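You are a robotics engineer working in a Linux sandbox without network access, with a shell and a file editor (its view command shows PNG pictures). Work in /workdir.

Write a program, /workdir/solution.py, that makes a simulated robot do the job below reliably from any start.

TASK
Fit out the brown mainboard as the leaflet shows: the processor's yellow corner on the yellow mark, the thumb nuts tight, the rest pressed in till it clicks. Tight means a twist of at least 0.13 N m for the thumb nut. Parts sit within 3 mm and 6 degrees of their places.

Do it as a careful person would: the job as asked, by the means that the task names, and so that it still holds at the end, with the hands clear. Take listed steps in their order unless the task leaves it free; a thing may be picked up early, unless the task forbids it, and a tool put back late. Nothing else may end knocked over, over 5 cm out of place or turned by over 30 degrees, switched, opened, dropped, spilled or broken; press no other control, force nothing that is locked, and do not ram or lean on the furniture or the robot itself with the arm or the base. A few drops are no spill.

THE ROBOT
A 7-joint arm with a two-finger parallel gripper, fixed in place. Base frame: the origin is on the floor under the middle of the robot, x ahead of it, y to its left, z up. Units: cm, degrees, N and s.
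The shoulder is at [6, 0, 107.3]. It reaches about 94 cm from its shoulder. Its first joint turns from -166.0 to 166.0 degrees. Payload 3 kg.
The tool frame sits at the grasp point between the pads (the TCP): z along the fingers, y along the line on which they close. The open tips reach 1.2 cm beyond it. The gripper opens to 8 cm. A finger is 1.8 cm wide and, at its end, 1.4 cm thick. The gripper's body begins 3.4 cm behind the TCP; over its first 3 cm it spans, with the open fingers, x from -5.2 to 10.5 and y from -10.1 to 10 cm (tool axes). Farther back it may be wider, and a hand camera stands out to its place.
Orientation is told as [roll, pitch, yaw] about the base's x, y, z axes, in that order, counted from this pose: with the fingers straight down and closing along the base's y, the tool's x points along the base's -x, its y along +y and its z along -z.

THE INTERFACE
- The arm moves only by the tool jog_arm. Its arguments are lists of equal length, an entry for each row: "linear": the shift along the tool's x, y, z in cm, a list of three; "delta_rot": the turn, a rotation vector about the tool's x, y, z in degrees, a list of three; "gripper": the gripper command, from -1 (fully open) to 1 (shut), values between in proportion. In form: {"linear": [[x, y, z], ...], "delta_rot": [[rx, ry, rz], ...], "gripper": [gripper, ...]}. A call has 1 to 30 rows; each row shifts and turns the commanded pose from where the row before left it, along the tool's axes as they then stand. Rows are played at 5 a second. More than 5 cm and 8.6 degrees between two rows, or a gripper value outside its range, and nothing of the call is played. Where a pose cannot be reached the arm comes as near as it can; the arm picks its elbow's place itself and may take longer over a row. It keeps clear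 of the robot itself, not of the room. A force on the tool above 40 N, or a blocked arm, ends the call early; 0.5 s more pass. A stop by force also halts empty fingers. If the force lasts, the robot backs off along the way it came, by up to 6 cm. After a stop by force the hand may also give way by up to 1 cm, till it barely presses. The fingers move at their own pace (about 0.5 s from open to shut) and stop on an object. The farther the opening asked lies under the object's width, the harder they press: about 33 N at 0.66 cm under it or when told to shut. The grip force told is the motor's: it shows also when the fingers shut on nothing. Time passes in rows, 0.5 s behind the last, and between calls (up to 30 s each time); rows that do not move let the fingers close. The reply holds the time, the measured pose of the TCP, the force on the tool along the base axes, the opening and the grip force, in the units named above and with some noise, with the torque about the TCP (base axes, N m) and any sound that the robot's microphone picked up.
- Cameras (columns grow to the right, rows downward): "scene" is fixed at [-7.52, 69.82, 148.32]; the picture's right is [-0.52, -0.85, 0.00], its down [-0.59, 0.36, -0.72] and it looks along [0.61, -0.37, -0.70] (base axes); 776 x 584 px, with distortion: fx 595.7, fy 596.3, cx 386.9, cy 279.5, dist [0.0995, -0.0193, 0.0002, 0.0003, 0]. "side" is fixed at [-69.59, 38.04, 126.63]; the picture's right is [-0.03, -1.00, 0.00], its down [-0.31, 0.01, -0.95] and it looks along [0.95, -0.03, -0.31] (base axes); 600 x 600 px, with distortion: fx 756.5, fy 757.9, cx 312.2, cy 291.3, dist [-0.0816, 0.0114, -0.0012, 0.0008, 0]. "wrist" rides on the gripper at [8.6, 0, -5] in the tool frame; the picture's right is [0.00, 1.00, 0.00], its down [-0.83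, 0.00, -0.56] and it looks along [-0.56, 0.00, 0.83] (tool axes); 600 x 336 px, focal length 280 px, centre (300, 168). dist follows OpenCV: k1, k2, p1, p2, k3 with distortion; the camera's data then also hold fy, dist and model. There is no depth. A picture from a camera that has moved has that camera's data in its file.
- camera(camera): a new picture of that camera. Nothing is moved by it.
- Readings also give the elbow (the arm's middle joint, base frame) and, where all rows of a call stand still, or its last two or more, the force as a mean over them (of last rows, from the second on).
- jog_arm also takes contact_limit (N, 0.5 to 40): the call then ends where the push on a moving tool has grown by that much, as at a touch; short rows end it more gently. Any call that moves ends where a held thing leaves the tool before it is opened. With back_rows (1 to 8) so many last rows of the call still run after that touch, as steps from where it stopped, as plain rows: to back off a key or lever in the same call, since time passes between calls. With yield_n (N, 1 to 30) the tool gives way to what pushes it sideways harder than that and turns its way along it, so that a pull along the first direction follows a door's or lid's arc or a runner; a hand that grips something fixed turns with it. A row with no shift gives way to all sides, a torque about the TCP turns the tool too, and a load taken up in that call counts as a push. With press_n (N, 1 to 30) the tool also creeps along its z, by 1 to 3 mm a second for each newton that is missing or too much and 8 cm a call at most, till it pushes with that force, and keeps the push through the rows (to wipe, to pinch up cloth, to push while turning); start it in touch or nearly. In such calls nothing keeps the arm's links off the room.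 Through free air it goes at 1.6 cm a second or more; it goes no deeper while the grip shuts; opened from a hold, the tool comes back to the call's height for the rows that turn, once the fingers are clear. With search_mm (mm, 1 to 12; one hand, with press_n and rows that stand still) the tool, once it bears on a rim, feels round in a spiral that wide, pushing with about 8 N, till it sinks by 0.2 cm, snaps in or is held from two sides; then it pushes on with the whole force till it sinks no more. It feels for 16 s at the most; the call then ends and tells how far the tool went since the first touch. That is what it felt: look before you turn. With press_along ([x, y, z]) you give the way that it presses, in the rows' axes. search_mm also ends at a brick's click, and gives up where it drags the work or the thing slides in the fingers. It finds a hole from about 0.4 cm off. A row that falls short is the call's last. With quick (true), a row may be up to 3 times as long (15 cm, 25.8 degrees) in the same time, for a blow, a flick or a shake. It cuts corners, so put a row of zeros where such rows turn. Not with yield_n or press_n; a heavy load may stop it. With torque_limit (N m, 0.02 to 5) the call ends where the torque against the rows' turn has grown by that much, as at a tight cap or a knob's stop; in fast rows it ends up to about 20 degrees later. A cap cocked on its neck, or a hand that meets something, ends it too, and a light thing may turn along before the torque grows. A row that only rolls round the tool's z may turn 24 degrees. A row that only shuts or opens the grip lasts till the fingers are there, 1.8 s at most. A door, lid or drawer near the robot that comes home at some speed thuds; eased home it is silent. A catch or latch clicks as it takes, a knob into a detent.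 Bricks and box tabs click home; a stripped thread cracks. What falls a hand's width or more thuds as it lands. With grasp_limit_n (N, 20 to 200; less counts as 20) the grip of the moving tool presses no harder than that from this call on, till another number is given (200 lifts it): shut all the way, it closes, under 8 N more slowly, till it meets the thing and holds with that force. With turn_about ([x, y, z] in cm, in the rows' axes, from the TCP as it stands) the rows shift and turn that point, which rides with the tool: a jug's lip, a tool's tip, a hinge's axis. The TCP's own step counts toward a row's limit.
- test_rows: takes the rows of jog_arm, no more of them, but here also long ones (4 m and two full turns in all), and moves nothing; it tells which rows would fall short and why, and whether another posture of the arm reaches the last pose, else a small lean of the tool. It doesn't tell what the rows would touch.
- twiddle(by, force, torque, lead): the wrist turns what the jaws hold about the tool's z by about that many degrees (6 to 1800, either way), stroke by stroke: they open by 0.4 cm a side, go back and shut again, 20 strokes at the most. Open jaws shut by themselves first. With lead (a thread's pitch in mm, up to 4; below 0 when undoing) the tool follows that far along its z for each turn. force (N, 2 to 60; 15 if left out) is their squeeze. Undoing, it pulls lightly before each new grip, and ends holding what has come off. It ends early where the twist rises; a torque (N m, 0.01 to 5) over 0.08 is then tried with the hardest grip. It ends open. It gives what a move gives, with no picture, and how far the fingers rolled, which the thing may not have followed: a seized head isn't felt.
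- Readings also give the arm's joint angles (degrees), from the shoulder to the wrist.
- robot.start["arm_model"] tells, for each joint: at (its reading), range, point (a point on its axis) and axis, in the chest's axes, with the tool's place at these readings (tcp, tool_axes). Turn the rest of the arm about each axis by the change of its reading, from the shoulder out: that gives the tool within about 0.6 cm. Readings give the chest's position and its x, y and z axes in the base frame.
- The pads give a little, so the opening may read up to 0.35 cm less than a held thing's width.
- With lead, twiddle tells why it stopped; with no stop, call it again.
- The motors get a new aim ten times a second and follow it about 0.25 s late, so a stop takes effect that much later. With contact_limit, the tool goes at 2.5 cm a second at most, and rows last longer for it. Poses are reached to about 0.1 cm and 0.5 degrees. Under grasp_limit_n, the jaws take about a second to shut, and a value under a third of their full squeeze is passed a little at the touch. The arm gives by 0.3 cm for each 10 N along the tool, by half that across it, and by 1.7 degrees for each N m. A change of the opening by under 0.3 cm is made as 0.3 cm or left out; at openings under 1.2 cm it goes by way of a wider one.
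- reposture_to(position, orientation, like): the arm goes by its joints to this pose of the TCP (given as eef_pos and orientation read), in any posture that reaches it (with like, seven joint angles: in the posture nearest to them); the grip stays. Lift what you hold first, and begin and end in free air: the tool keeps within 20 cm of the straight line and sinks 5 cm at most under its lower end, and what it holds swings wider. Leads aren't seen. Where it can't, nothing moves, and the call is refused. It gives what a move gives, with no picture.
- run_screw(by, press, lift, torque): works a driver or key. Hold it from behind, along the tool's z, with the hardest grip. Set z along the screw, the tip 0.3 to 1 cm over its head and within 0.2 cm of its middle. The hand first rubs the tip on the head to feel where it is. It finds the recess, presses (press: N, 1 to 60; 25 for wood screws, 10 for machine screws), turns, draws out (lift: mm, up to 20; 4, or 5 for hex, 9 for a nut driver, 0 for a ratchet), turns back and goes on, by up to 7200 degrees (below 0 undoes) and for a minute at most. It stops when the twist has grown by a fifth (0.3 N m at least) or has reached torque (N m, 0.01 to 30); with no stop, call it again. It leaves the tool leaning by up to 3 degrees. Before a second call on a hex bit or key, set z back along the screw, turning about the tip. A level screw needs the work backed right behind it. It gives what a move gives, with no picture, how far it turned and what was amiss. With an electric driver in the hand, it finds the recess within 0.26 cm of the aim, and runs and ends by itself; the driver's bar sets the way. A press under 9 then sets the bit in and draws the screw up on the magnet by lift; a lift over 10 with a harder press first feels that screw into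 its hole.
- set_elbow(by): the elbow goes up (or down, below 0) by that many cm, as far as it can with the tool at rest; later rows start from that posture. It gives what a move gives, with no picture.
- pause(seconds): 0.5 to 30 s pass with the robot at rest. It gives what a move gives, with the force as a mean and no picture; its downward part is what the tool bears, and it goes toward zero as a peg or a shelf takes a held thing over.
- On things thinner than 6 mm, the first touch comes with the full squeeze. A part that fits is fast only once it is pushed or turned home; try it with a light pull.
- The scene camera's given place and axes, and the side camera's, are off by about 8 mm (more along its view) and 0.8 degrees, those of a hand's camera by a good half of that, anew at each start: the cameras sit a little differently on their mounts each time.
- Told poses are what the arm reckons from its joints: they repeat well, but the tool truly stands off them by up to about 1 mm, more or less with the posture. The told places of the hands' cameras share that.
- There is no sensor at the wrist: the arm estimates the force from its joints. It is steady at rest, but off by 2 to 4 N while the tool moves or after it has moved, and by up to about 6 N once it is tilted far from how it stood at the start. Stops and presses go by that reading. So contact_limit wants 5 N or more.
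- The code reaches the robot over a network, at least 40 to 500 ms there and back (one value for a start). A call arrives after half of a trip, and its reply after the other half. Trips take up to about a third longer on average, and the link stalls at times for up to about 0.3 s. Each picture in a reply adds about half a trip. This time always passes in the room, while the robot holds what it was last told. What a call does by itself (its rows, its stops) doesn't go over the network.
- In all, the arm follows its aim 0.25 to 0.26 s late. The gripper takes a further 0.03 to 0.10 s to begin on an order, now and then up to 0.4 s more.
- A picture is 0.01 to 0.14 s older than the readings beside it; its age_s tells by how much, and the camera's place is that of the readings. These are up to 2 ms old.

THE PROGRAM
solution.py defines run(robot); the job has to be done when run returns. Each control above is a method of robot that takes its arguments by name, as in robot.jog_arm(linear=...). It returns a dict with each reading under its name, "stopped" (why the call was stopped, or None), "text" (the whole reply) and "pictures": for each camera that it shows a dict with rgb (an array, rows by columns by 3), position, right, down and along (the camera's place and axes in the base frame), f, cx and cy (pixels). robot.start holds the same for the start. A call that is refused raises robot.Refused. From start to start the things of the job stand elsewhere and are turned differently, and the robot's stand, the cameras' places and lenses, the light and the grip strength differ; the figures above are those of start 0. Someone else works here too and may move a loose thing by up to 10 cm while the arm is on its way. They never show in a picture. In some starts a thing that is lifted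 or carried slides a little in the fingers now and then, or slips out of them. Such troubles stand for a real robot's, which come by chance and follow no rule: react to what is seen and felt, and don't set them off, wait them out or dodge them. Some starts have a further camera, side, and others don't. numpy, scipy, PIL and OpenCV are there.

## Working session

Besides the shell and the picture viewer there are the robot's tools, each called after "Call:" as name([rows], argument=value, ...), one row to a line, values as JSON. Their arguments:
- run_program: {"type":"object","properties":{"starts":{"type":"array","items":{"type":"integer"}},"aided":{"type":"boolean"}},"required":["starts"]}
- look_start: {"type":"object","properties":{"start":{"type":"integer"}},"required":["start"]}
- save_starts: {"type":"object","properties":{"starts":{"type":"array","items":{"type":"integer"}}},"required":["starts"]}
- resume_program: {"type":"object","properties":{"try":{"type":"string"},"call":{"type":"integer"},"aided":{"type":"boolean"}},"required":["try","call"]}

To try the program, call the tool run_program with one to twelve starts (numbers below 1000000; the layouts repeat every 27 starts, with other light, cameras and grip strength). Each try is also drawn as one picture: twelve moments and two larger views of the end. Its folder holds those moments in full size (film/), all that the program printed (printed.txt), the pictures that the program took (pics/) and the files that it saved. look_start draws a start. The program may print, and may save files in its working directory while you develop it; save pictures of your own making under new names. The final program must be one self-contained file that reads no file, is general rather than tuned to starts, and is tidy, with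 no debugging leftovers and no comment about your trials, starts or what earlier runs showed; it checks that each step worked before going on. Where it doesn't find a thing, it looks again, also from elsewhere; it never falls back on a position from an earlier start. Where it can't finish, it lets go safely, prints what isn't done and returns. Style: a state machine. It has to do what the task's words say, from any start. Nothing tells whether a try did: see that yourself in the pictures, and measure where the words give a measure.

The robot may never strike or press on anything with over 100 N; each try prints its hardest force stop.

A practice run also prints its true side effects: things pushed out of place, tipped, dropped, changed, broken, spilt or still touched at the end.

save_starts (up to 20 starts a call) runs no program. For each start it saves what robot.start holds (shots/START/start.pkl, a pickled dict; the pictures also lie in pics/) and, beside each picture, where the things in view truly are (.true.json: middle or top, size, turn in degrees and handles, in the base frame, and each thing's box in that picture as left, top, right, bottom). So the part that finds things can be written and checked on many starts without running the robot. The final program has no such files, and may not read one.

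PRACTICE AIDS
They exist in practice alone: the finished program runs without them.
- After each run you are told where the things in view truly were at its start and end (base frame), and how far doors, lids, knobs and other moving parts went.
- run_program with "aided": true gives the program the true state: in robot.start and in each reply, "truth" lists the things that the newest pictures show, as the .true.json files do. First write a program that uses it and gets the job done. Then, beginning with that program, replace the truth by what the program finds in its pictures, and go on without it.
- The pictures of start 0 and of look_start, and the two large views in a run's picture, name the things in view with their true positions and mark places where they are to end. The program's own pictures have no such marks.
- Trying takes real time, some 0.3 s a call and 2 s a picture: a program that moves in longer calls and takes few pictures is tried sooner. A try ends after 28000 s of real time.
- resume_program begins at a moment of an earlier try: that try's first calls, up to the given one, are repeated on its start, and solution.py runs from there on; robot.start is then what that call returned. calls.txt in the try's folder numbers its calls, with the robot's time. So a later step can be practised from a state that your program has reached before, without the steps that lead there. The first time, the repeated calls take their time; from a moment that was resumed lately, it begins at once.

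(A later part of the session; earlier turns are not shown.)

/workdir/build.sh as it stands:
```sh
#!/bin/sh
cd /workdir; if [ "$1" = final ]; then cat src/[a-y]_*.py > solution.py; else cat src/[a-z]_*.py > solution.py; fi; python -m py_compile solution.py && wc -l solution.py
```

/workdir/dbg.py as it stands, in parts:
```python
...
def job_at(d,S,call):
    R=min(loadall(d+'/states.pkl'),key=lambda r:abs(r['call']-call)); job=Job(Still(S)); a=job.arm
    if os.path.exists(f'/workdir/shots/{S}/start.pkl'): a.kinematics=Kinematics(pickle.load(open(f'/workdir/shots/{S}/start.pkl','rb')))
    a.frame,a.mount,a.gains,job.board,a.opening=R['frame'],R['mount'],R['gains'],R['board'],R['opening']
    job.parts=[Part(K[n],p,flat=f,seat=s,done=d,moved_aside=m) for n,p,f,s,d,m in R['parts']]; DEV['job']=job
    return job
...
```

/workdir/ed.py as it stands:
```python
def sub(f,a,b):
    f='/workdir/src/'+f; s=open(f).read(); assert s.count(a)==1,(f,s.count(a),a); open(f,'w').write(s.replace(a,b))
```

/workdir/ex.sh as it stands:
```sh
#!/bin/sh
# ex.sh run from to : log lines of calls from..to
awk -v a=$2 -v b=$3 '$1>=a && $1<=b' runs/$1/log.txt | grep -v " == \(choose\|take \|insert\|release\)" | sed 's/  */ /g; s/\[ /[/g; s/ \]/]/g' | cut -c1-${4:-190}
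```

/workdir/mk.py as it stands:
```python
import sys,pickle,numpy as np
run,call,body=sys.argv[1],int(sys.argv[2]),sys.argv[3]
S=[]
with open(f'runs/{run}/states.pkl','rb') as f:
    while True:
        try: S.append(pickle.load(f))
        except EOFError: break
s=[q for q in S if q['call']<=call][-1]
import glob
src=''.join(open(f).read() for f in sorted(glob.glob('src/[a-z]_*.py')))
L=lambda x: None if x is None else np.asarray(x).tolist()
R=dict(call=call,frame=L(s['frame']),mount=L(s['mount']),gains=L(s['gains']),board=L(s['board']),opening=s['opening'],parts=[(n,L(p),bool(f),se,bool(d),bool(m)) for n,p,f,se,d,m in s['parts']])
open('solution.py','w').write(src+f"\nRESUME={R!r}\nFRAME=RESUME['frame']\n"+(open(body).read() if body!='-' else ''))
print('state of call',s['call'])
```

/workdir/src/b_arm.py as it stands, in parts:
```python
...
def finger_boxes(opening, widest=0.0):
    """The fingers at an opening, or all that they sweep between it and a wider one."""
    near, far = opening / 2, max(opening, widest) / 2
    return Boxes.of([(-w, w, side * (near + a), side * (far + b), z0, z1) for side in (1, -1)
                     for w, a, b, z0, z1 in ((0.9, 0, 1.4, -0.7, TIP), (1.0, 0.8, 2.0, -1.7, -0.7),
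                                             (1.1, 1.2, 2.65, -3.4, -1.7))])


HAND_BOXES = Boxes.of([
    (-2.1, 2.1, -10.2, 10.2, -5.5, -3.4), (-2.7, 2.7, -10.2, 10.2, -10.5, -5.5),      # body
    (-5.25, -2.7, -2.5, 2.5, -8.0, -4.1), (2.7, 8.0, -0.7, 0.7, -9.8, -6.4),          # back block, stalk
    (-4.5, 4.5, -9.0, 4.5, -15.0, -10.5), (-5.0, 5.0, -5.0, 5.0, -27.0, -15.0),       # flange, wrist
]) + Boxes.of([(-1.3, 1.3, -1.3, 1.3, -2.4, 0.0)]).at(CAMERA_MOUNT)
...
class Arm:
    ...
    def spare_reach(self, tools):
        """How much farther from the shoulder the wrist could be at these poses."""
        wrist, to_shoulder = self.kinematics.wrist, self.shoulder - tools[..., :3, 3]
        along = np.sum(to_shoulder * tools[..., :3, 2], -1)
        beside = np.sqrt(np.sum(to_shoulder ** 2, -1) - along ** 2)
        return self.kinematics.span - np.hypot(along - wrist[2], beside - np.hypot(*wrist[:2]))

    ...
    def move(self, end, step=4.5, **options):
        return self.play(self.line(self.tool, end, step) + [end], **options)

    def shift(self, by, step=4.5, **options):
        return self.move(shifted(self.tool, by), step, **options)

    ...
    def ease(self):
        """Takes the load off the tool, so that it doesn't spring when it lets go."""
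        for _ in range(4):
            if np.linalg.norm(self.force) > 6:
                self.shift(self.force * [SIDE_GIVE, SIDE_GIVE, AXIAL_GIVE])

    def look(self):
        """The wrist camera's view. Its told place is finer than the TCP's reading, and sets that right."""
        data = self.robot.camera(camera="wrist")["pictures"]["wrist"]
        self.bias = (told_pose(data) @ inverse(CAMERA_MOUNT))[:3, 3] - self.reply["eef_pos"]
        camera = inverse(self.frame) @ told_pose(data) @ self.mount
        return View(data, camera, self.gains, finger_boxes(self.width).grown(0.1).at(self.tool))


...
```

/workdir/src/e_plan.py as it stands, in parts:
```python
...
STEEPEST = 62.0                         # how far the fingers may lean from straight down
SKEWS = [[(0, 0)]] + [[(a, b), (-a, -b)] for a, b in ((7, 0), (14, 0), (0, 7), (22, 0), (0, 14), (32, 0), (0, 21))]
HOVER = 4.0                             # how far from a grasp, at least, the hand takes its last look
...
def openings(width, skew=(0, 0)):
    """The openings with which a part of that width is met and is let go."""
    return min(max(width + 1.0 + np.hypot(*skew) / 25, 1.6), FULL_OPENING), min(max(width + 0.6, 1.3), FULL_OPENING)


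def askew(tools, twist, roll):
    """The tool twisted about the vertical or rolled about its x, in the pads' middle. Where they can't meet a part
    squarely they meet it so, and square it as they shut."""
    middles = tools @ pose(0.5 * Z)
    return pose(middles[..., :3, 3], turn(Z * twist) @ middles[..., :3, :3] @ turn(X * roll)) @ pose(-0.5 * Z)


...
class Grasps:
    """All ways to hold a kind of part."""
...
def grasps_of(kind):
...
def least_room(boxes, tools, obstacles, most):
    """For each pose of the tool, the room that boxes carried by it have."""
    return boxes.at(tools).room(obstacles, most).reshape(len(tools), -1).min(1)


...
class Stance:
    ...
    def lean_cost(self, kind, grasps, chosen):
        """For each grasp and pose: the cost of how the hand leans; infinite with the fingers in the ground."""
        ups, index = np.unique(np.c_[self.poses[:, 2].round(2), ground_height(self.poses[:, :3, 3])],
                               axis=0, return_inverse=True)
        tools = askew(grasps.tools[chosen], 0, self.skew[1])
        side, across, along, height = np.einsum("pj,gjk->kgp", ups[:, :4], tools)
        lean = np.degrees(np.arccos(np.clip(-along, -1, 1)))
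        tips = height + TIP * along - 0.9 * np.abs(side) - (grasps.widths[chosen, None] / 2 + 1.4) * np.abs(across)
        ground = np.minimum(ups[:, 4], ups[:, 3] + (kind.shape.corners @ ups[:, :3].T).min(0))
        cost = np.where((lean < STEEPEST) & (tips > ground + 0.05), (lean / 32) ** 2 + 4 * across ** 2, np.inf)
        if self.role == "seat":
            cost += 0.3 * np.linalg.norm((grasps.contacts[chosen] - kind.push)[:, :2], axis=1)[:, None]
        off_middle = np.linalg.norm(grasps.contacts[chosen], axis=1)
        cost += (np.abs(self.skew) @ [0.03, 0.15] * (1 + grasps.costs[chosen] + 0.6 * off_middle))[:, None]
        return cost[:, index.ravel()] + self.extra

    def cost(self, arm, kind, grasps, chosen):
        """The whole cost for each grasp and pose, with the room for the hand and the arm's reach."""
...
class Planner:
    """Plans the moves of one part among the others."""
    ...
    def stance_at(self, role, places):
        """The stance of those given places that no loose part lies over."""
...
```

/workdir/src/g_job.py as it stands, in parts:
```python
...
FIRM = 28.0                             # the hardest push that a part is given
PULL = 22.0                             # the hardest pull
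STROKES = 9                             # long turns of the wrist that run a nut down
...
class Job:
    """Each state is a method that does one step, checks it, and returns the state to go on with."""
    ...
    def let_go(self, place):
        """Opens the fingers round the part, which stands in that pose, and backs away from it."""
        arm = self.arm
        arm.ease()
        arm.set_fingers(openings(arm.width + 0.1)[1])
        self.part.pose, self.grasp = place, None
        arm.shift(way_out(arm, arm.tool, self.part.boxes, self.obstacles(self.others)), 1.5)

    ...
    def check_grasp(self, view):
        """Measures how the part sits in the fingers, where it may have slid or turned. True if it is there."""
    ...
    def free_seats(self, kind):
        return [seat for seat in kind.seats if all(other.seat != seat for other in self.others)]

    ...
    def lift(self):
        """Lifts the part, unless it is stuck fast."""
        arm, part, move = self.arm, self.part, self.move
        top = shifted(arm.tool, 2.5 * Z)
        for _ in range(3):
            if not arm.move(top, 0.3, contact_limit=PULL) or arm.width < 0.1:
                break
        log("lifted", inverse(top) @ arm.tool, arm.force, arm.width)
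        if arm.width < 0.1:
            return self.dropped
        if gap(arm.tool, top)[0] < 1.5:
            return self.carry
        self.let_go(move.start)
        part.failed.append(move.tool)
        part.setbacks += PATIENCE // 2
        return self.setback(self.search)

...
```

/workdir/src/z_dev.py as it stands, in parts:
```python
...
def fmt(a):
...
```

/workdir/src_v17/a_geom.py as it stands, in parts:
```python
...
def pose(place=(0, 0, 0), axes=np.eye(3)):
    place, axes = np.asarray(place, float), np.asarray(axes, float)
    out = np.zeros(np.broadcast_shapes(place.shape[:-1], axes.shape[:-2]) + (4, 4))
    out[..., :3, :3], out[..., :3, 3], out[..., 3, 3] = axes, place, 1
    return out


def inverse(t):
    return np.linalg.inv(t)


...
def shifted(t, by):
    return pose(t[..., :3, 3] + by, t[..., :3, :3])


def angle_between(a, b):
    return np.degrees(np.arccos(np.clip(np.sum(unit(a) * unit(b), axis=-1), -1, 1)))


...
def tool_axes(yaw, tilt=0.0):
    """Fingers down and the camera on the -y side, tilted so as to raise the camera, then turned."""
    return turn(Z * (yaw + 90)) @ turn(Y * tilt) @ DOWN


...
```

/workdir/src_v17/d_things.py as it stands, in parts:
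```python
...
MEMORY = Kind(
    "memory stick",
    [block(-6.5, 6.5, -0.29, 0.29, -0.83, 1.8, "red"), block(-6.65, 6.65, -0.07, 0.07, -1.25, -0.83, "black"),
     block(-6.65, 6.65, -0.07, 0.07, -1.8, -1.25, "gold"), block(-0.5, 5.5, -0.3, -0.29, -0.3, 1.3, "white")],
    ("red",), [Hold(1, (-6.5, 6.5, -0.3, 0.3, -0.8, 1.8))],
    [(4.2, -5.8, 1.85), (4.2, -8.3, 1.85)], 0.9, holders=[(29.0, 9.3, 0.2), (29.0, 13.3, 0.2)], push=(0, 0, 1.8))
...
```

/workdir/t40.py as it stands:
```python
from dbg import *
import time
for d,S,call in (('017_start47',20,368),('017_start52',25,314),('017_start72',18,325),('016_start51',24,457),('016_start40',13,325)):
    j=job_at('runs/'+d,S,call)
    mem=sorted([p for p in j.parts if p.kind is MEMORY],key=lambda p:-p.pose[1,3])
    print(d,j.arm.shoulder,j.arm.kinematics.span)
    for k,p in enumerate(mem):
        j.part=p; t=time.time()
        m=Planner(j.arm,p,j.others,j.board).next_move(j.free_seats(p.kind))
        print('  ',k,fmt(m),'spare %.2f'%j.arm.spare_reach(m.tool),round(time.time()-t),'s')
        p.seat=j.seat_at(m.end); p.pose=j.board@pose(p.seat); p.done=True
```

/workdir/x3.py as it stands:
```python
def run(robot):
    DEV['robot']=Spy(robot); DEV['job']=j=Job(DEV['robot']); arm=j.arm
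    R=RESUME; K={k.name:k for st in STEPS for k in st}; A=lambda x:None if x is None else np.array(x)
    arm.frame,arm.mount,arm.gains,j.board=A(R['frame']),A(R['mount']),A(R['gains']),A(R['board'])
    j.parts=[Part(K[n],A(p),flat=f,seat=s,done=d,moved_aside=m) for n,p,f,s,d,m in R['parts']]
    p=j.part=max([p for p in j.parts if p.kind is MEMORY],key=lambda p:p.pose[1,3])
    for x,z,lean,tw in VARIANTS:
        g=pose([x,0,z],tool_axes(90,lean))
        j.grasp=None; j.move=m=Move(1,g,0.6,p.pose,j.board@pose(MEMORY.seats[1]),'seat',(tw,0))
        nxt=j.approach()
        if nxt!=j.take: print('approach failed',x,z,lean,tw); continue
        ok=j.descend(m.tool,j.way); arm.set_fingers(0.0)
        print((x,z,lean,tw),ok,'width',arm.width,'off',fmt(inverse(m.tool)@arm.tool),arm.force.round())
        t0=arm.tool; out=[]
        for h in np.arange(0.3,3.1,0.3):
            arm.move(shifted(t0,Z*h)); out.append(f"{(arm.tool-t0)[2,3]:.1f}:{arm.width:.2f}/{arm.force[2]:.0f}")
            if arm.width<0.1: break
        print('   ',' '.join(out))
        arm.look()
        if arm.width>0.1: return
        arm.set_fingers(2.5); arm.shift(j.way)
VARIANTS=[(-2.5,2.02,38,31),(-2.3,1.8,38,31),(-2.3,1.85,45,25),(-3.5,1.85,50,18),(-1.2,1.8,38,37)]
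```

View /workdir/view/m.jpg

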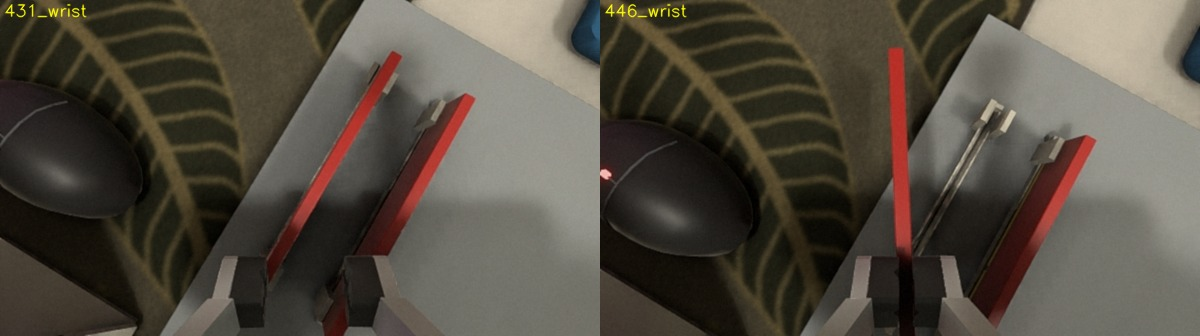

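```bash
cd /workdir; python - <<'E'
from ed import sub
sub('e_plan.py','np.hypot(*skew) / 25, 1.6)','np.hypot(*skew) / 40, 1.6)')
sub('e_plan.py','''(1 + grasps.costs[chosen] + 0.6 * off_middle))''','''(1 + 2 * grasps.costs[chosen] + 0.4 * off_middle))''')
sub('e_plan.py','''(22, 0), (0, 14), (32, 0), (0, 21))]''','''(22, 0), (0, 14), (30, 0), (0, 21))]''')
sub('g_job.py','''        top = shifted(arm.tool, 2.5 * Z)
''','''        arm.ease()
        top = shifted(arm.tool, 2.5 * Z)
''')
sub('g_job.py','PULL = 22.0','PULL = 28.0')
E
./build.sh;  OMP_NUM_THREADS=1 python t40.py; cat > t41.py <<'E'
from dbg import *
j=job_at('runs/017_start47',20,368)
p=max([p for p in j.parts if p.kind is MEMORY],key=lambda p:p.pose[1,3]); j.part=p
P=Planner(j.arm,p,j.others,j.board); start=P.stance_at('start',[p.pose]); goal=P.stance_at('seat',[j.board@pose(s) for s in j.free_seats(MEMORY)])
G=grasps_of(MEMORY); T=G.tools
lean=angle_between(T[:,:3,2],-Z)
ch=np.nonzero((abs(lean-41)<5)&(T[:,0,2]>0)&(T[:,0,0]>0)&(T[:,0,3]>-4.2)&(T[:,0,3]<-1.5)&(T[:,2,3]>1.5)&(T[:,2,3]<2.1))[0]
for tw in (22,30):
  start.skew=(tw,0); a=start.cost(j.arm,MEMORY,G,ch)[:,0]; b=goal.cost(j.arm,MEMORY,G,ch).min(1)
  for i,g in enumerate(ch):
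    t=askew(p.pose@T[g],tw,0)
    if j.arm.spare_reach(t)>0: print(tw,T[g,:3,3],round(lean[g]),'g %.1f start %.1f goal %.1f'%(G.costs[g],a[i],b[i]),'hand %.2f fing %.2f'%(least_room(HAND_BOXES,t[None],P.obstacles,2)[0],least_room(finger_boxes(.6,openings(.6,(tw,0))[0]),t[None],P.obstacles,2)[0]))
E
OMP_NUM_THREADS=1 python t41.py
```

```text
2170 solution.py
017_start47 [-14.16 -63.81  32.27] 71.71230925602761
   0 cost 9.2 skew (30, 0) w 0.6 at [-3.53  0.    1.63] lean 38 yaw 120 -> seat [ 4.2 -8.3  1.8] lean 38 yaw 90 spare 0.89 1 s
   1 cost 5.9 skew (0, 0) w 0.6 at [-4.67  0.    1.92] lean 30 yaw 90 -> seat [ 4.2 -5.8  1.8] lean 30 yaw 90 spare 0.69 0 s
017_start52 [ -9.22 -63.82  32.26] 71.70116548262249
   0 cost 5.8 skew (30, 0) w 0.6 at [-1.97  0.    1.69] lean 30 yaw 120 -> seat [ 4.2 -8.3  1.8] lean 30 yaw 90 spare 1.19 1 s
   1 cost 3.3 skew (0, 0) w 0.6 at [-3.93  0.    1.64] lean 15 yaw 90 -> seat [ 4.2 -5.8  1.8] lean 15 yaw 90 spare 0.87 0 s
017_start72 [-19.27 -58.79  32.22] 71.7056187544708
   0 cost 5.8 skew (14, 0) w 0.6 at [-3.2  0.   1.6] lean 30 yaw 104 -> seat [ 4.4 -8.3  1.8] lean 30 yaw 90 spare 0.62 1 s
   1 cost 3.2 skew (0, 0) w 0.6 at [-3.93  0.    1.64] lean 15 yaw 90 -> seat [ 4.4 -5.8  1.8] lean 15 yaw 90 spare 1.00 0 s
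016_start51 [ -9.25 -63.69  32.24] 71.69621769999982
   0 cost 5.8 skew (22, 0) w 0.6 at [-1.97  0.    1.69] lean 30 yaw 112 -> seat [ 4.2 -8.3  1.8] lean 30 yaw 90 spare 0.58 1 s
   1 cost 3.1 skew (0, 0) w 0.6 at [-3.93  0.    1.64] lean 15 yaw 90 -> seat [ 4.2 -5.8  1.8] lean 15 yaw 90 spare 1.00 0 s
016_start40 [  0.93 -63.76  32.31] 71.70679561820106
   0 cost 3.7 skew (0, 0) w 0.6 at [-4.21  0.    1.67] lean 23 yaw 90 -> seat [ 4.2 -8.3  1.8] lean 23 yaw 90 spare 0.76 0 s
   1 cost 0.8 skew (0, 0) w 0.6 at [-0.12  0.    1.42] lean 8 yaw 90 -> seat [ 4.2 -5.8  1.8] lean 8 yaw 90 spare 2.31 0 s
22 [-1.55  0.    2.05] 45 g 1.5 start inf goal 2.7 hand -0.08 fing 0.26
22 [-2.99  0.    2.09] 45 g 1.7 start 7.4 goal 2.8 hand 0.89 fing 0.27
22 [-2.9   0.    2.01] 45 g 1.4 start 7.3 goal 2.8 hand 0.77 fing 0.24
22 [-2.82  0.    1.92] 45 g 1.2 start 7.2 goal 2.9 hand 0.66 fing 0.21
22 [-2.73  0.    1.84] 45 g 0.9 start 7.3 goal 2.9 hand 0.54 fing 0.18
22 [-2.65  0.    1.75] 45 g 0.7 start 7.4 goal 3.0 hand 0.43 fing 0.15
22 [-2.56  0.    1.67] 45 g 0.5 start 7.6 goal 3.1 hand 0.31 fing 0.12
22 [-2.48  0.    1.58] 45 g 0.4 start inf goal 3.2 hand 0.20 fing 0.10
22 [-4.19  0.    1.9 ] 45 g 1.2 start 6.5 goal 3.2 hand 1.02 fing 0.21
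22 [-4.1   0.    1.82] 45 g 1.0 start 6.3 goal 3.2 hand 0.94 fing 0.18
22 [-4.02  0.    1.73] 45 g 0.7 start 6.3 goal 3.1 hand 0.85 fing 0.15
22 [-3.93  0.    1.65] 45 g 0.6 start 6.3 goal 3.1 hand 0.77 fing 0.12
22 [-3.82  0.    2.01] 38 g 1.4 start 7.0 goal 2.5 hand 1.47 fing 0.31
22 [-3.75  0.    1.91] 38 g 1.1 start 6.8 goal 2.4 hand 1.43 fing 0.28
22 [-3.67  0.    1.82] 38 g 0.9 start 6.8 goal 2.4 hand 1.43 fing 0.25
22 [-3.6   0.    1.72] 38 g 0.6 start 6.7 goal 2.4 hand 1.34 fing 0.23
22 [-3.53  0.    1.63] 38 g 0.5 start 6.9 goal 2.4 hand 1.25 fing 0.20
22 [-3.45  0.    1.53] 38 g 0.5 start 7.2 goal 2.4 hand 1.15 fing 0.17
30 [-1.55  0.    2.05] 45 g 1.5 start inf goal 2.7 hand -0.23 fing 0.17
30 [-2.99  0.    2.09] 45 g 1.7 start 8.2 goal 2.8 hand 0.68 fing 0.19
30 [-2.9   0.    2.01] 45 g 1.4 start 8.0 goal 2.8 hand 0.57 fing 0.15
30 [-2.82  0.    1.92] 45 g 1.2 start 7.9 goal 2.9 hand 0.45 fing 0.11
30 [-2.73  0.    1.84] 45 g 0.9 start 7.9 goal 2.9 hand 0.34 fing 0.07
30 [-2.65  0.    1.75] 45 g 0.7 start inf goal 3.0 hand 0.23 fing 0.04
30 [-2.56  0.    1.67] 45 g 0.5 start inf goal 3.1 hand 0.12 fing -0.00
30 [-2.48  0.    1.58] 45 g 0.4 start inf goal 3.2 hand 0.01 fing -0.04
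30 [-4.19  0.    1.9 ] 45 g 1.2 start 7.8 goal 3.2 hand 1.02 fing 0.10
30 [-4.1   0.    1.82] 45 g 1.0 start 7.6 goal 3.2 hand 0.94 fing 0.06
30 [-4.02  0.    1.73] 45 g 0.7 start inf goal 3.1 hand 0.85 fing 0.02
30 [-3.93  0.    1.65] 45 g 0.6 start inf goal 3.1 hand 0.77 fing -0.01
30 [-2.5   0.    2.02] 38 g 1.3 start 7.4 goal 2.1 hand 0.89 fing 0.23
30 [-2.43  0.    1.93] 38 g 1.0 start 7.2 goal 2.0 hand 0.78 fing 0.20
30 [-2.35  0.    1.83] 38 g 0.8 start 7.2 goal 2.0 hand 0.66 fing 0.17
30 [-2.28  0.    1.74] 38 g 0.6 start 7.2 goal 2.0 hand 0.55 fing 0.13
30 [-2.21  0.    1.64] 38 g 0.4 start 7.3 goal 2.0 hand 0.44 fing 0.10
30 [-2.13  0.    1.55] 38 g 0.3 start 7.9 goal 2.0 hand 0.32 fing 0.06
30 [-3.82  0.    2.01] 38 g 1.4 start 7.0 goal 2.5 hand 1.58 fing 0.23
30 [-3.75  0.    1.91] 38 g 1.1 start 6.6 goal 2.4 hand 1.46 fing 0.19
30 [-3.67  0.    1.82] 38 g 0.9 start 6.4 goal 2.4 hand 1.35 fing 0.16
30 [-3.6   0.    1.72] 38 g 0.6 start 6.2 goal 2.4 hand 1.23 fing 0.12
30 [-3.53  0.    1.63] 38 g 0.5 start 6.3 goal 2.4 hand 1.12 fing 0.09
30 [-3.45  0.    1.53] 38 g 0.5 start 6.5 goal 2.4 hand 1.01 fing 0.06
```

```bash
cd /workdir; python - <<'E'
from ed import sub
sub('e_plan.py','@ [0.03, 0.15] *','@ [0.045, 0.15] *')
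E
cat > x4.py <<'E'

_choose=Job.choose
def choose(self):
    if all(p.done for p in self.parts if p.kind is MEMORY) or sum(p.setbacks for p in self.parts)>3: return None
    return _choose(self)
Job.choose=choose
E
python mk.py 017_start47 368 x4.py
```

```text
state of call 368
```

Call:
resume_program(try="017_start47", call=368)

```text
start 47: the program ran to its end; ended at 1091 s after 80 calls; force stops 0; side effects: none; picture: runs/025_start47/film.png
truly, at the start (base frame, cm): processor middle [67.2, 15.6, 74.4], turned -45.0 degrees; finned cooler middle [76.4, 19.8, 75.0], turned -45.0 degrees; thumb nut middle [79.9, 6.6, 75.3], turned -135.0 degrees; thumb nut middle [70.3, 5.8, 75.3], turned -10.0 degrees; thumb nut middle [75.4, 4.9, 75.3], turned -124.0 degrees; thumb nut middle [75.7, -1.3, 75.3], turned -32.0 degrees; orange fan middle [85.0, 14.1, 74.1], turned -32.0 degrees; memory stick middle [88.2, 21.1, 75.2], turned -45.0 degrees; memory stick middle [91.1, 23.9, 75.2], turned -45.0 degrees; graphics card middle [47.4, 49.9, 76.8], turned -45.0 degrees; network card middle [32.8, 43.7, 74.1], turned 168.0 degrees; blue drive middle [35.9, 63.1, 74.0], turned -179.0 degrees; square heat sink middle [41.7, 51.9, 74.1], turned -168.0 degrees; narrow heat sink middle [25.8, 53.0, 74.4], turned -81.0 degrees; coin cell middle [37.8, 44.2, 74.4], turned -45.0 degrees; brown mainboard middle [61.2, 35.0, 75.7], turned -45.0 degrees
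truly, at the end (base frame, cm): processor middle [66.1, 32.6, 75.5], turned -46.0 degrees; finned cooler middle [66.2, 32.7, 77.3], turned -46.0 degrees; thumb nut middle [71.7, 32.6, 78.1], turned 156.0 degrees; thumb nut middle [66.2, 38.1, 78.1], turned -9.0 degrees; thumb nut middle [66.1, 27.1, 78.1], turned -114.0 degrees; thumb nut middle [60.6, 32.7, 78.1], turned -55.0 degrees; orange fan middle [66.2, 32.7, 79.0], turned -46.0 degrees; memory stick middle [59.8, 27.6, 76.9], turned -46.0 degrees; memory stick middle [58.0, 25.8, 76.8], turned -46.0 degrees; graphics card middle [47.4, 49.8, 76.8], turned -45.0 degrees; network card middle [32.9, 43.8, 74.1], turned 167.0 degrees; blue drive middle [61.5, 38.5, 75.6], turned -46.0 degrees; square heat sink middle [49.8, 35.9, 75.7], turned 134.0 degrees; narrow heat sink middle [70.3, 28.3, 76.0], turned 135.0 degrees; coin cell middle [52.4, 32.4, 76.0], turned -45.0 degrees; brown mainboard middle [61.1, 34.7, 75.7], turned -46.0 degrees
real 338 setbacks [('memory stick', 3)]
```

```bash
cd /workdir; sh ex.sh 025_start47 368 520 170 | grep -v "board \[\|hover\|sight\|== lift\|== carry\|== approach" | head -40; python mk.py 017_start52 314 x4.py
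```

```text
368 t0 plan memory stick cost 10.7 skew (30, 0) w 0.6 at [-3.53 0. 1.63] lean 38 yaw 120 -> seat [4.2 -8.3 1.8] lean 38 yaw 90
374 t948 shut 1.76 0.60 [0.42 4.38 0.3] [-0.04 -0.06 -0.02]r[-1.2 -0.1 1.5]
376 t953 lifted [-0.15 0.5 0.18]r[-0.4 -0.3 0.1] [3.12 -6.08 -3.7] 1.51
377 t954 !! stopped in row 3: the held thing left the tool; the commanded pose is now the measured one
377 t954 travel failed False stopped in row 3: the held thing left the tool; the commanded pose is now the measured one [0.6 -8.3 5.87]r[169.9 -2.9 57.5] [25.34 13.08 11.
378 t954 == dropped memory stick
378 t954 == search memory stick
389 t986 plan memory stick cost 9.2 skew (30, 0) w 0.6 at [-2.21 0. 1.64] lean 35 yaw 120 -> seat [4.2 -8.3 1.8] lean 38 yaw 90
395 t1009 shut 1.76 0.60 [2.4 4.95 0.1] [-0.04 0.01 0.08]r[-1.4 -0.1 1.5]
397 t1014 lifted [-0.05 0.55 0.2]r[-0.4 -0.1 -0.2] [2.76 -10.39 -2.7] 1.40
399 t1018 #5 in hand [sup 0.99 n 75 at [4.26 -8.72 3.66]] d [-0.15 -0.13 -0.74]r[-1.8 8. -1.9] 1 0.44 0.50
401 t1021 #6 in hand [sup 1.00 n 105 at [4.37 -8.51 3.36]] d [0.08 -0.03 -0.59]r[-0.6 4.6 -0.6] 1 0.72 0.50
403 t1023 #7 in hand [sup 0.93 n 108 at [4.33 -8.14 4.38]] d [-0.02 0.03 -0.03]r[-0. 0. 0.4] 0 0.93 0.50
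407 t1029 lowered [-0.08 -0.05 1.08]r[-0.1 -0.1 0.3] [1.2 0.5 1.1] False
418 t1042 pushed [-0.43 -0.09 -0.37]r[0.6 -0.3 -0.1] [-2.68 -3.39 16.2] True
421 t1048 plan memory stick cost 5.8 skew (0, 0) w 0.6 at [-4.61 0. 1.82] lean 30 yaw 90 -> seat [4.3 -6.1 1.8] lean 30 yaw 89
428 t1061 shut 0.50 0.60 [1.13 0.85 0.3] [-0.05 -0.02 0.01]r[0. -0.2 -0.]
429 t1064 lifted [-0.01 0.03 -0.02]r[0. 0. 0.] [0.49 0.64 -0.9] 0.50
431 t1067 #10 in hand [sup 0.75 n 84 at [4.35 -6.13 4.1]] d [-0.02 0.01 -0.04]r[-0. 0. 0.2] 0 0.75 0.50
436 t1076 lowered [0.01 0.07 0.48]r[0.1 -0.4 -0.4] [3.53 1.84 1.2] False
443 t1084 pushed [-0.19 0.06 -0.18]r[-0.1 -0.1 0.1] [-0.77 -5.87 22.9] True
state of call 314
```

Call:
resume_program(try="017_start52", call=314)

```text
start 52: the program ran to its end; ended at 1093 s after 74 calls; force stops 0; side effects: none; picture: runs/026_start52/film.png
truly, at the start (base frame, cm): processor middle [63.6, 19.1, 74.4], turned -45.0 degrees; finned cooler middle [72.8, 23.3, 75.0], turned -45.0 degrees; thumb nut middle [65.3, 13.6, 75.3], turned 150.0 degrees; thumb nut middle [76.7, 35.6, 75.3], turned 68.0 degrees; thumb nut middle [73.3, 6.8, 75.3], turned 89.0 degrees; thumb nut middle [87.7, 12.3, 75.3], turned 114.0 degrees; orange fan middle [82.4, 16.3, 74.1], turned -119.0 degrees; memory stick middle [84.7, 24.6, 75.2], turned -45.0 degrees; memory stick middle [87.5, 27.4, 75.2], turned -45.0 degrees; graphics card middle [43.9, 53.5, 76.8], turned -45.0 degrees; network card middle [29.8, 67.2, 74.1], turned -104.0 degrees; blue drive middle [44.4, 65.3, 74.0], turned 59.0 degrees; square heat sink middle [37.2, 58.8, 74.1], turned -108.0 degrees; narrow heat sink middle [25.3, 55.0, 74.4], turned 97.0 degrees; coin cell middle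 [34.3, 47.7, 74.4], turned -45.0 degrees; brown mainboard middle [57.6, 38.5, 75.7], turned -45.0 degrees
truly, at the end (base frame, cm): processor middle [62.8, 36.5, 75.5], turned -45.0 degrees; finned cooler middle [62.9, 36.4, 77.3], turned -45.0 degrees; thumb nut middle [62.8, 31.0, 78.1], turned 152.0 degrees; thumb nut middle [57.3, 36.5, 78.1], turned 5.0 degrees; thumb nut middle [62.8, 42.0, 78.1], turned 93.0 degrees; thumb nut middle [68.3, 36.4, 78.1], turned 109.0 degrees; orange fan middle [62.9, 36.4, 79.0], turned -135.0 degrees; memory stick middle [84.7, 24.6, 75.2], turned -45.0 degrees; memory stick middle [87.5, 27.5, 75.3], turned -45.0 degrees; graphics card middle [43.9, 53.5, 76.8], turned -45.0 degrees; network card middle [29.9, 67.3, 74.1], turned -104.0 degrees; blue drive middle [58.2, 42.3, 75.6], turned -45.0 degrees; square heat sink middle [46.4, 39.7, 75.7], turned -45.0 degrees; narrow heat sink middle [67.0, 32.2, 76.0], turned -46.0 degrees; coin cell middle [49.1, 36.1, 76.0], turned -47.0 degrees; computer mouse middle [92.8, 42.1, 74.1], turned -49.0 degrees
real 1511 setbacks [('memory stick', 4)]
```

```bash
cd /workdir; sh ex.sh 026_start52 314 520 170 | grep -v "board \[\|hover\|sight\|== lift\|== carry\|== approach" | head -40
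```

```text
314 t0 plan memory stick cost 6.9 skew (22, 0) w 0.6 at [-1.97 0. 1.69] lean 30 yaw 112 -> seat [4.2 -8.3 1.8] lean 30 yaw 90
320 t863 shut 1.30 0.60 [2.04 5.73 -2.5] [0.01 0.03 -0.04]r[-1. -0.2 1.3]
322 t866 !! stopped in row 9: the held thing left the tool; the commanded pose is now the measured one
322 t866 lifted [0.08 -0.08 0.12]r[1. 0.3 -1.2] [-0. 1.55 -1.9] 0.00
322 t866 == dropped memory stick
322 t866 == search memory stick
333 t900 plan memory stick cost 6.9 skew (30, 0) w 0.6 at [-1.97 0. 1.69] lean 30 yaw 120 -> seat [4.2 -8.3 1.8] lean 30 yaw 90
339 t929 shut 1.73 0.60 [-1.48 -1.91 0.] [0.03 0.08 -0.03]r[-1.1 -0.2 1.2]
340 t931 !! stopped in row 9: the held thing left the tool; the commanded pose is now the measured one
340 t931 lifted [0.03 -0.19 0.27]r[1.2 0.3 -1.3] [-0.78 2.05 -0.5] 0.00
340 t931 == dropped memory stick
340 t931 == search memory stick
351 t964 plan memory stick cost 6.7 skew (22, 0) w 0.6 at [-1.97 0. 1.69] lean 30 yaw 112 -> seat [4.2 -8.3 1.8] lean 30 yaw 90
357 t991 shut 1.32 0.60 [-0.02 6.65 -1.7] [0.07 0.07 -0.03]r[-0.9 -0.3 0.9]
359 t995 !! stopped in row 9: the held thing left the tool; the commanded pose is now the measured one
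359 t995 lifted [-0.01 -0.21 0.14]r[1. 0.3 -0.9] [-0.15 1.98 -1.2] 0.00
359 t995 == dropped memory stick
359 t995 == search memory stick
370 t1028 plan memory stick cost 6.7 skew (22, 0) w 0.6 at [-1.97 0. 1.69] lean 30 yaw 112 -> seat [4.2 -8.3 1.8] lean 30 yaw 90
376 t1056 shut 1.33 0.60 [0.28 -0. -1.4] [0.02 0.01 -0.03]r[-1. -0.3 0.9]
377 t1058 !! stopped in row 9: the held thing left the tool; the commanded pose is now the measured one
377 t1058 lifted [-0.05 -0.1 0.15]r[1. 0.2 -1.1] [-0.5 1.48 -1.8] 0.00
377 t1058 == dropped memory stick
377 t1058 == search memory stick
```

```bash
cd /workdir; cat > t41.py <<'E'
from dbg import *
for d,S,c in (('017_start52',25,314),('017_start72',18,325),('017_start47',20,368)):
  j=job_at('runs/'+d,S,c); print(d)
  p=max([p for p in j.parts if p.kind is MEMORY],key=lambda p:p.pose[1,3]); j.part=p
  P=Planner(j.arm,p,j.others,j.board); start=P.stance_at('start',[p.pose]); goal=P.stance_at('seat',[j.board@pose(s) for s in j.free_seats(MEMORY)])
  for z in (1.75,):
    for lean in (45,52):
      row=[]
      for x in (-4.7,-4,-3,-2):
        g=pose([x,0,z],tool_axes(90,lean)); G=Grasps(g[None],np.array([.6]),np.zeros(1),np.array([[x,0,1.]]),np.zeros(1))
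        tw=next((t for t in range(0,60) if j.arm.spare_reach(askew(p.pose@g,t,0))>0.15),None)
        start.skew=(tw or 0,0)
        row.append(f"x{x}: tw {tw} {start.cost(j.arm,MEMORY,G,np.arange(1))[0,0]:.0f}/{goal.cost(j.arm,MEMORY,G,np.arange(1))[0].round()}")
      print(z,lean,' | '.join(row))
E
./build.sh; OMP_NUM_THREADS=1 python t41.py
python - <<'E'
s=open('/workdir/x3.py').read()
s=s.replace('''        t0=arm.tool; out=[]
        for h in np.arange(0.3,3.1,0.3):
            arm.move(shifted(t0,Z*h)); out''','''        arm.ease(); t0=arm.tool; out=[]
        j.grasp=inverse(m.start)@askew(arm.tool,-tw,0)
        for h in np.arange(0.4,5.1,0.4):
            arm.shift(Z*0.4); out''').replace('''        arm.look()
''','''        v=arm.look(); g0=j.grasp
        if j.check_grasp(v): print('    part moved in hand',fmt(g0@inverse(j.grasp)))
''')
s=s[:s.index('VARIANTS=')]+'VARIANTS=[(-3,1.75,45,12),(-4.2,1.75,45,8),(-3,1.75,52,11)]\n'
open('/workdir/x3.py','w').write(s)
E
```

```text
2170 solution.py
017_start52
1.75 45 x-4.7: tw 6 inf/[3. 3.] | x-4: tw 7 6/[3. 3.] | x-3: tw 8 6/[4. 3.] | x-2: tw 10 6/[inf  3.]
1.75 52 x-4.7: tw 5 inf/[5. 5.] | x-4: tw 6 inf/[4. 4.] | x-3: tw 7 inf/[inf inf] | x-2: tw 9 8/[inf inf]
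017_start72
1.75 45 x-4.7: tw 0 inf/[3. 3.] | x-4: tw 0 inf/[3. 3.] | x-3: tw 2 6/[inf  3.] | x-2: tw 5 5/[inf  3.]
1.75 52 x-4.7: tw 0 inf/[4. 4.] | x-4: tw 0 inf/[4. 4.] | x-3: tw 1 inf/[inf inf] | x-2: tw 3 inf/[inf inf]
017_start47
1.75 45 x-4.7: tw 14 inf/[3. 3.] | x-4: tw 16 7/[3. 3.] | x-3: tw 19 7/[4. 3.] | x-2: tw 22 inf/[inf  3.]
1.75 52 x-4.7: tw 12 inf/[5. 5.] | x-4: tw 14 inf/[4. 4.] | x-3: tw 16 9/[5. 4.] | x-2: tw 19 inf/[inf inf]
```

```bash
cd /workdir; sed -i 's/^VARIANTS=.*/VARIANTS=[(-3,1.75,45,9),(-4.0,1.75,45,7.5)]/' x3.py; python mk.py 017_start52 314 x3.py
```

```text
state of call 314
```

Call:
resume_program(try="017_start52", call=314)

```text
start 52: the program ran to its end; ended at 880 s after 21 calls; force stops 0; side effects: mb ram1 is still touched; picture: runs/027_start52/film.png
truly, at the start (base frame, cm): processor middle [63.6, 19.1, 74.4], turned -45.0 degrees; finned cooler middle [72.8, 23.3, 75.0], turned -45.0 degrees; thumb nut middle [65.3, 13.6, 75.3], turned 150.0 degrees; thumb nut middle [76.7, 35.6, 75.3], turned 68.0 degrees; thumb nut middle [73.3, 6.8, 75.3], turned 89.0 degrees; thumb nut middle [87.7, 12.3, 75.3], turned 114.0 degrees; orange fan middle [82.4, 16.3, 74.1], turned -119.0 degrees; memory stick middle [84.7, 24.6, 75.2], turned -45.0 degrees; memory stick middle [87.5, 27.4, 75.2], turned -45.0 degrees; graphics card middle [43.9, 53.5, 76.8], turned -45.0 degrees; network card middle [29.8, 67.2, 74.1], turned -104.0 degrees; blue drive middle [44.4, 65.3, 74.0], turned 59.0 degrees; square heat sink middle [37.2, 58.8, 74.1], turned -108.0 degrees; narrow heat sink middle [25.3, 55.0, 74.4], turned 97.0 degrees; coin cell middle [34.3, 47.7, 74.4], turned -45.0 degrees; brown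 mainboard middle [57.6, 38.5, 75.7], turned -45.0 degrees
truly, at the end (base frame, cm): processor middle [62.8, 36.5, 75.5], turned -45.0 degrees; finned cooler middle [62.9, 36.4, 77.3], turned -45.0 degrees; thumb nut middle [62.8, 31.0, 78.1], turned 152.0 degrees; thumb nut middle [57.3, 36.5, 78.1], turned 5.0 degrees; thumb nut middle [62.8, 42.0, 78.1], turned 93.0 degrees; thumb nut middle [68.3, 36.4, 78.1], turned 109.0 degrees; orange fan middle [62.9, 36.4, 79.0], turned -135.0 degrees; memory stick middle [84.7, 24.6, 75.2], turned -45.0 degrees; memory stick middle [87.8, 28.0, 79.4], turned -36.0 degrees; graphics card middle [43.9, 53.5, 76.8], turned -45.0 degrees; network card middle [29.9, 67.3, 74.1], turned -104.0 degrees; blue drive middle [58.2, 42.3, 75.6], turned -45.0 degrees; square heat sink middle [46.4, 39.7, 75.7], turned -45.0 degrees; narrow heat sink middle [67.0, 32.2, 76.0], turned -46.0 degrees; coin cell middle [49.1, 36.1, 76.0], turned -47.0 degrees; computer mouse middle [92.8, 42.1, 74.1], turned -49.0 degrees
(-3, 1.75, 45, 9) True width 0.78 off [ 0.02  0.02 -0.02]r[-0.8 -0.   0.9] [ 1.  9. -3.]
    0.0:0.78/-8 0.1:0.78/-11 0.7:0.78/-11 1.7:0.73/-5 1.7:0.72/-8 2.3:0.69/-6 2.7:0.65/-4 3.1:0.65/-4 3.5:0.55/-2 3.9:0.55/-3 4.2:0.55/-3 4.7:0.55/-2
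    part moved in hand [-0.06 -0.04 -0.71]r[-0.8  7.5 -1.4]
```

```bash
cd /workdir && ls && wc -l src/*.py && cat build.sh
```

```text
__pycache__
ba.py
ba5.npy
board1.pkl
build.sh
cal.pkl
dbg.py
dev.py
e1.py
e2.py
e3.py
e4.py
ed.py
ex.sh
fake.py
found0.pkl
found1.pkl
found12.pkl
found13.pkl
found17.pkl
found18.pkl
found2.pkl
found22.pkl
found24.pkl
found26.pkl
found3.pkl
found7.pkl
frames.pkl
frames2.pkl
frames3.pkl
hand.py
meas.py
mk.py
models0.py
mont.py
par.sh
pics
rp.py
runs
seq.sh
shots
sift_cal.py
solution.py
src
src_v17
st.py
start0
sv.py
t1.py
t10.py
t11.py
t12.py
t13.py
t14.py
t15.py
t16.py
t17.py
t18.py
t19.py
t2.py
t20.py
t21.py
t22.py
t23.py
t24.py
t25.py
t26.py
t27.py
t28.py
t29.py
t3.py
t30.py
t31.py
t32.py
t33.py
t34.py
t35.py
t36.py
t37.py
t4.py
t40.py
t41.py
t5.py
t6.py
t7.py
t8.py
t9.py
tab.py
view
x1.py
x2.py
x3.py
x4.py
xlib.py
   138 src/a_geom.py
   208 src/b_arm.py
   303 src/c_vision.py
   233 src/d_things.py
   365 src/e_plan.py
   255 src/f_find.py
   599 src/g_job.py
    69 src/z_dev.py
  2170 total
#!/bin/sh
cd /workdir; if [ "$1" = final ]; then cat src/[a-y]_*.py > solution.py; else cat src/[a-z]_*.py > solution.py; fi; python -m py_compile solution.py && wc -l solution.py
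```

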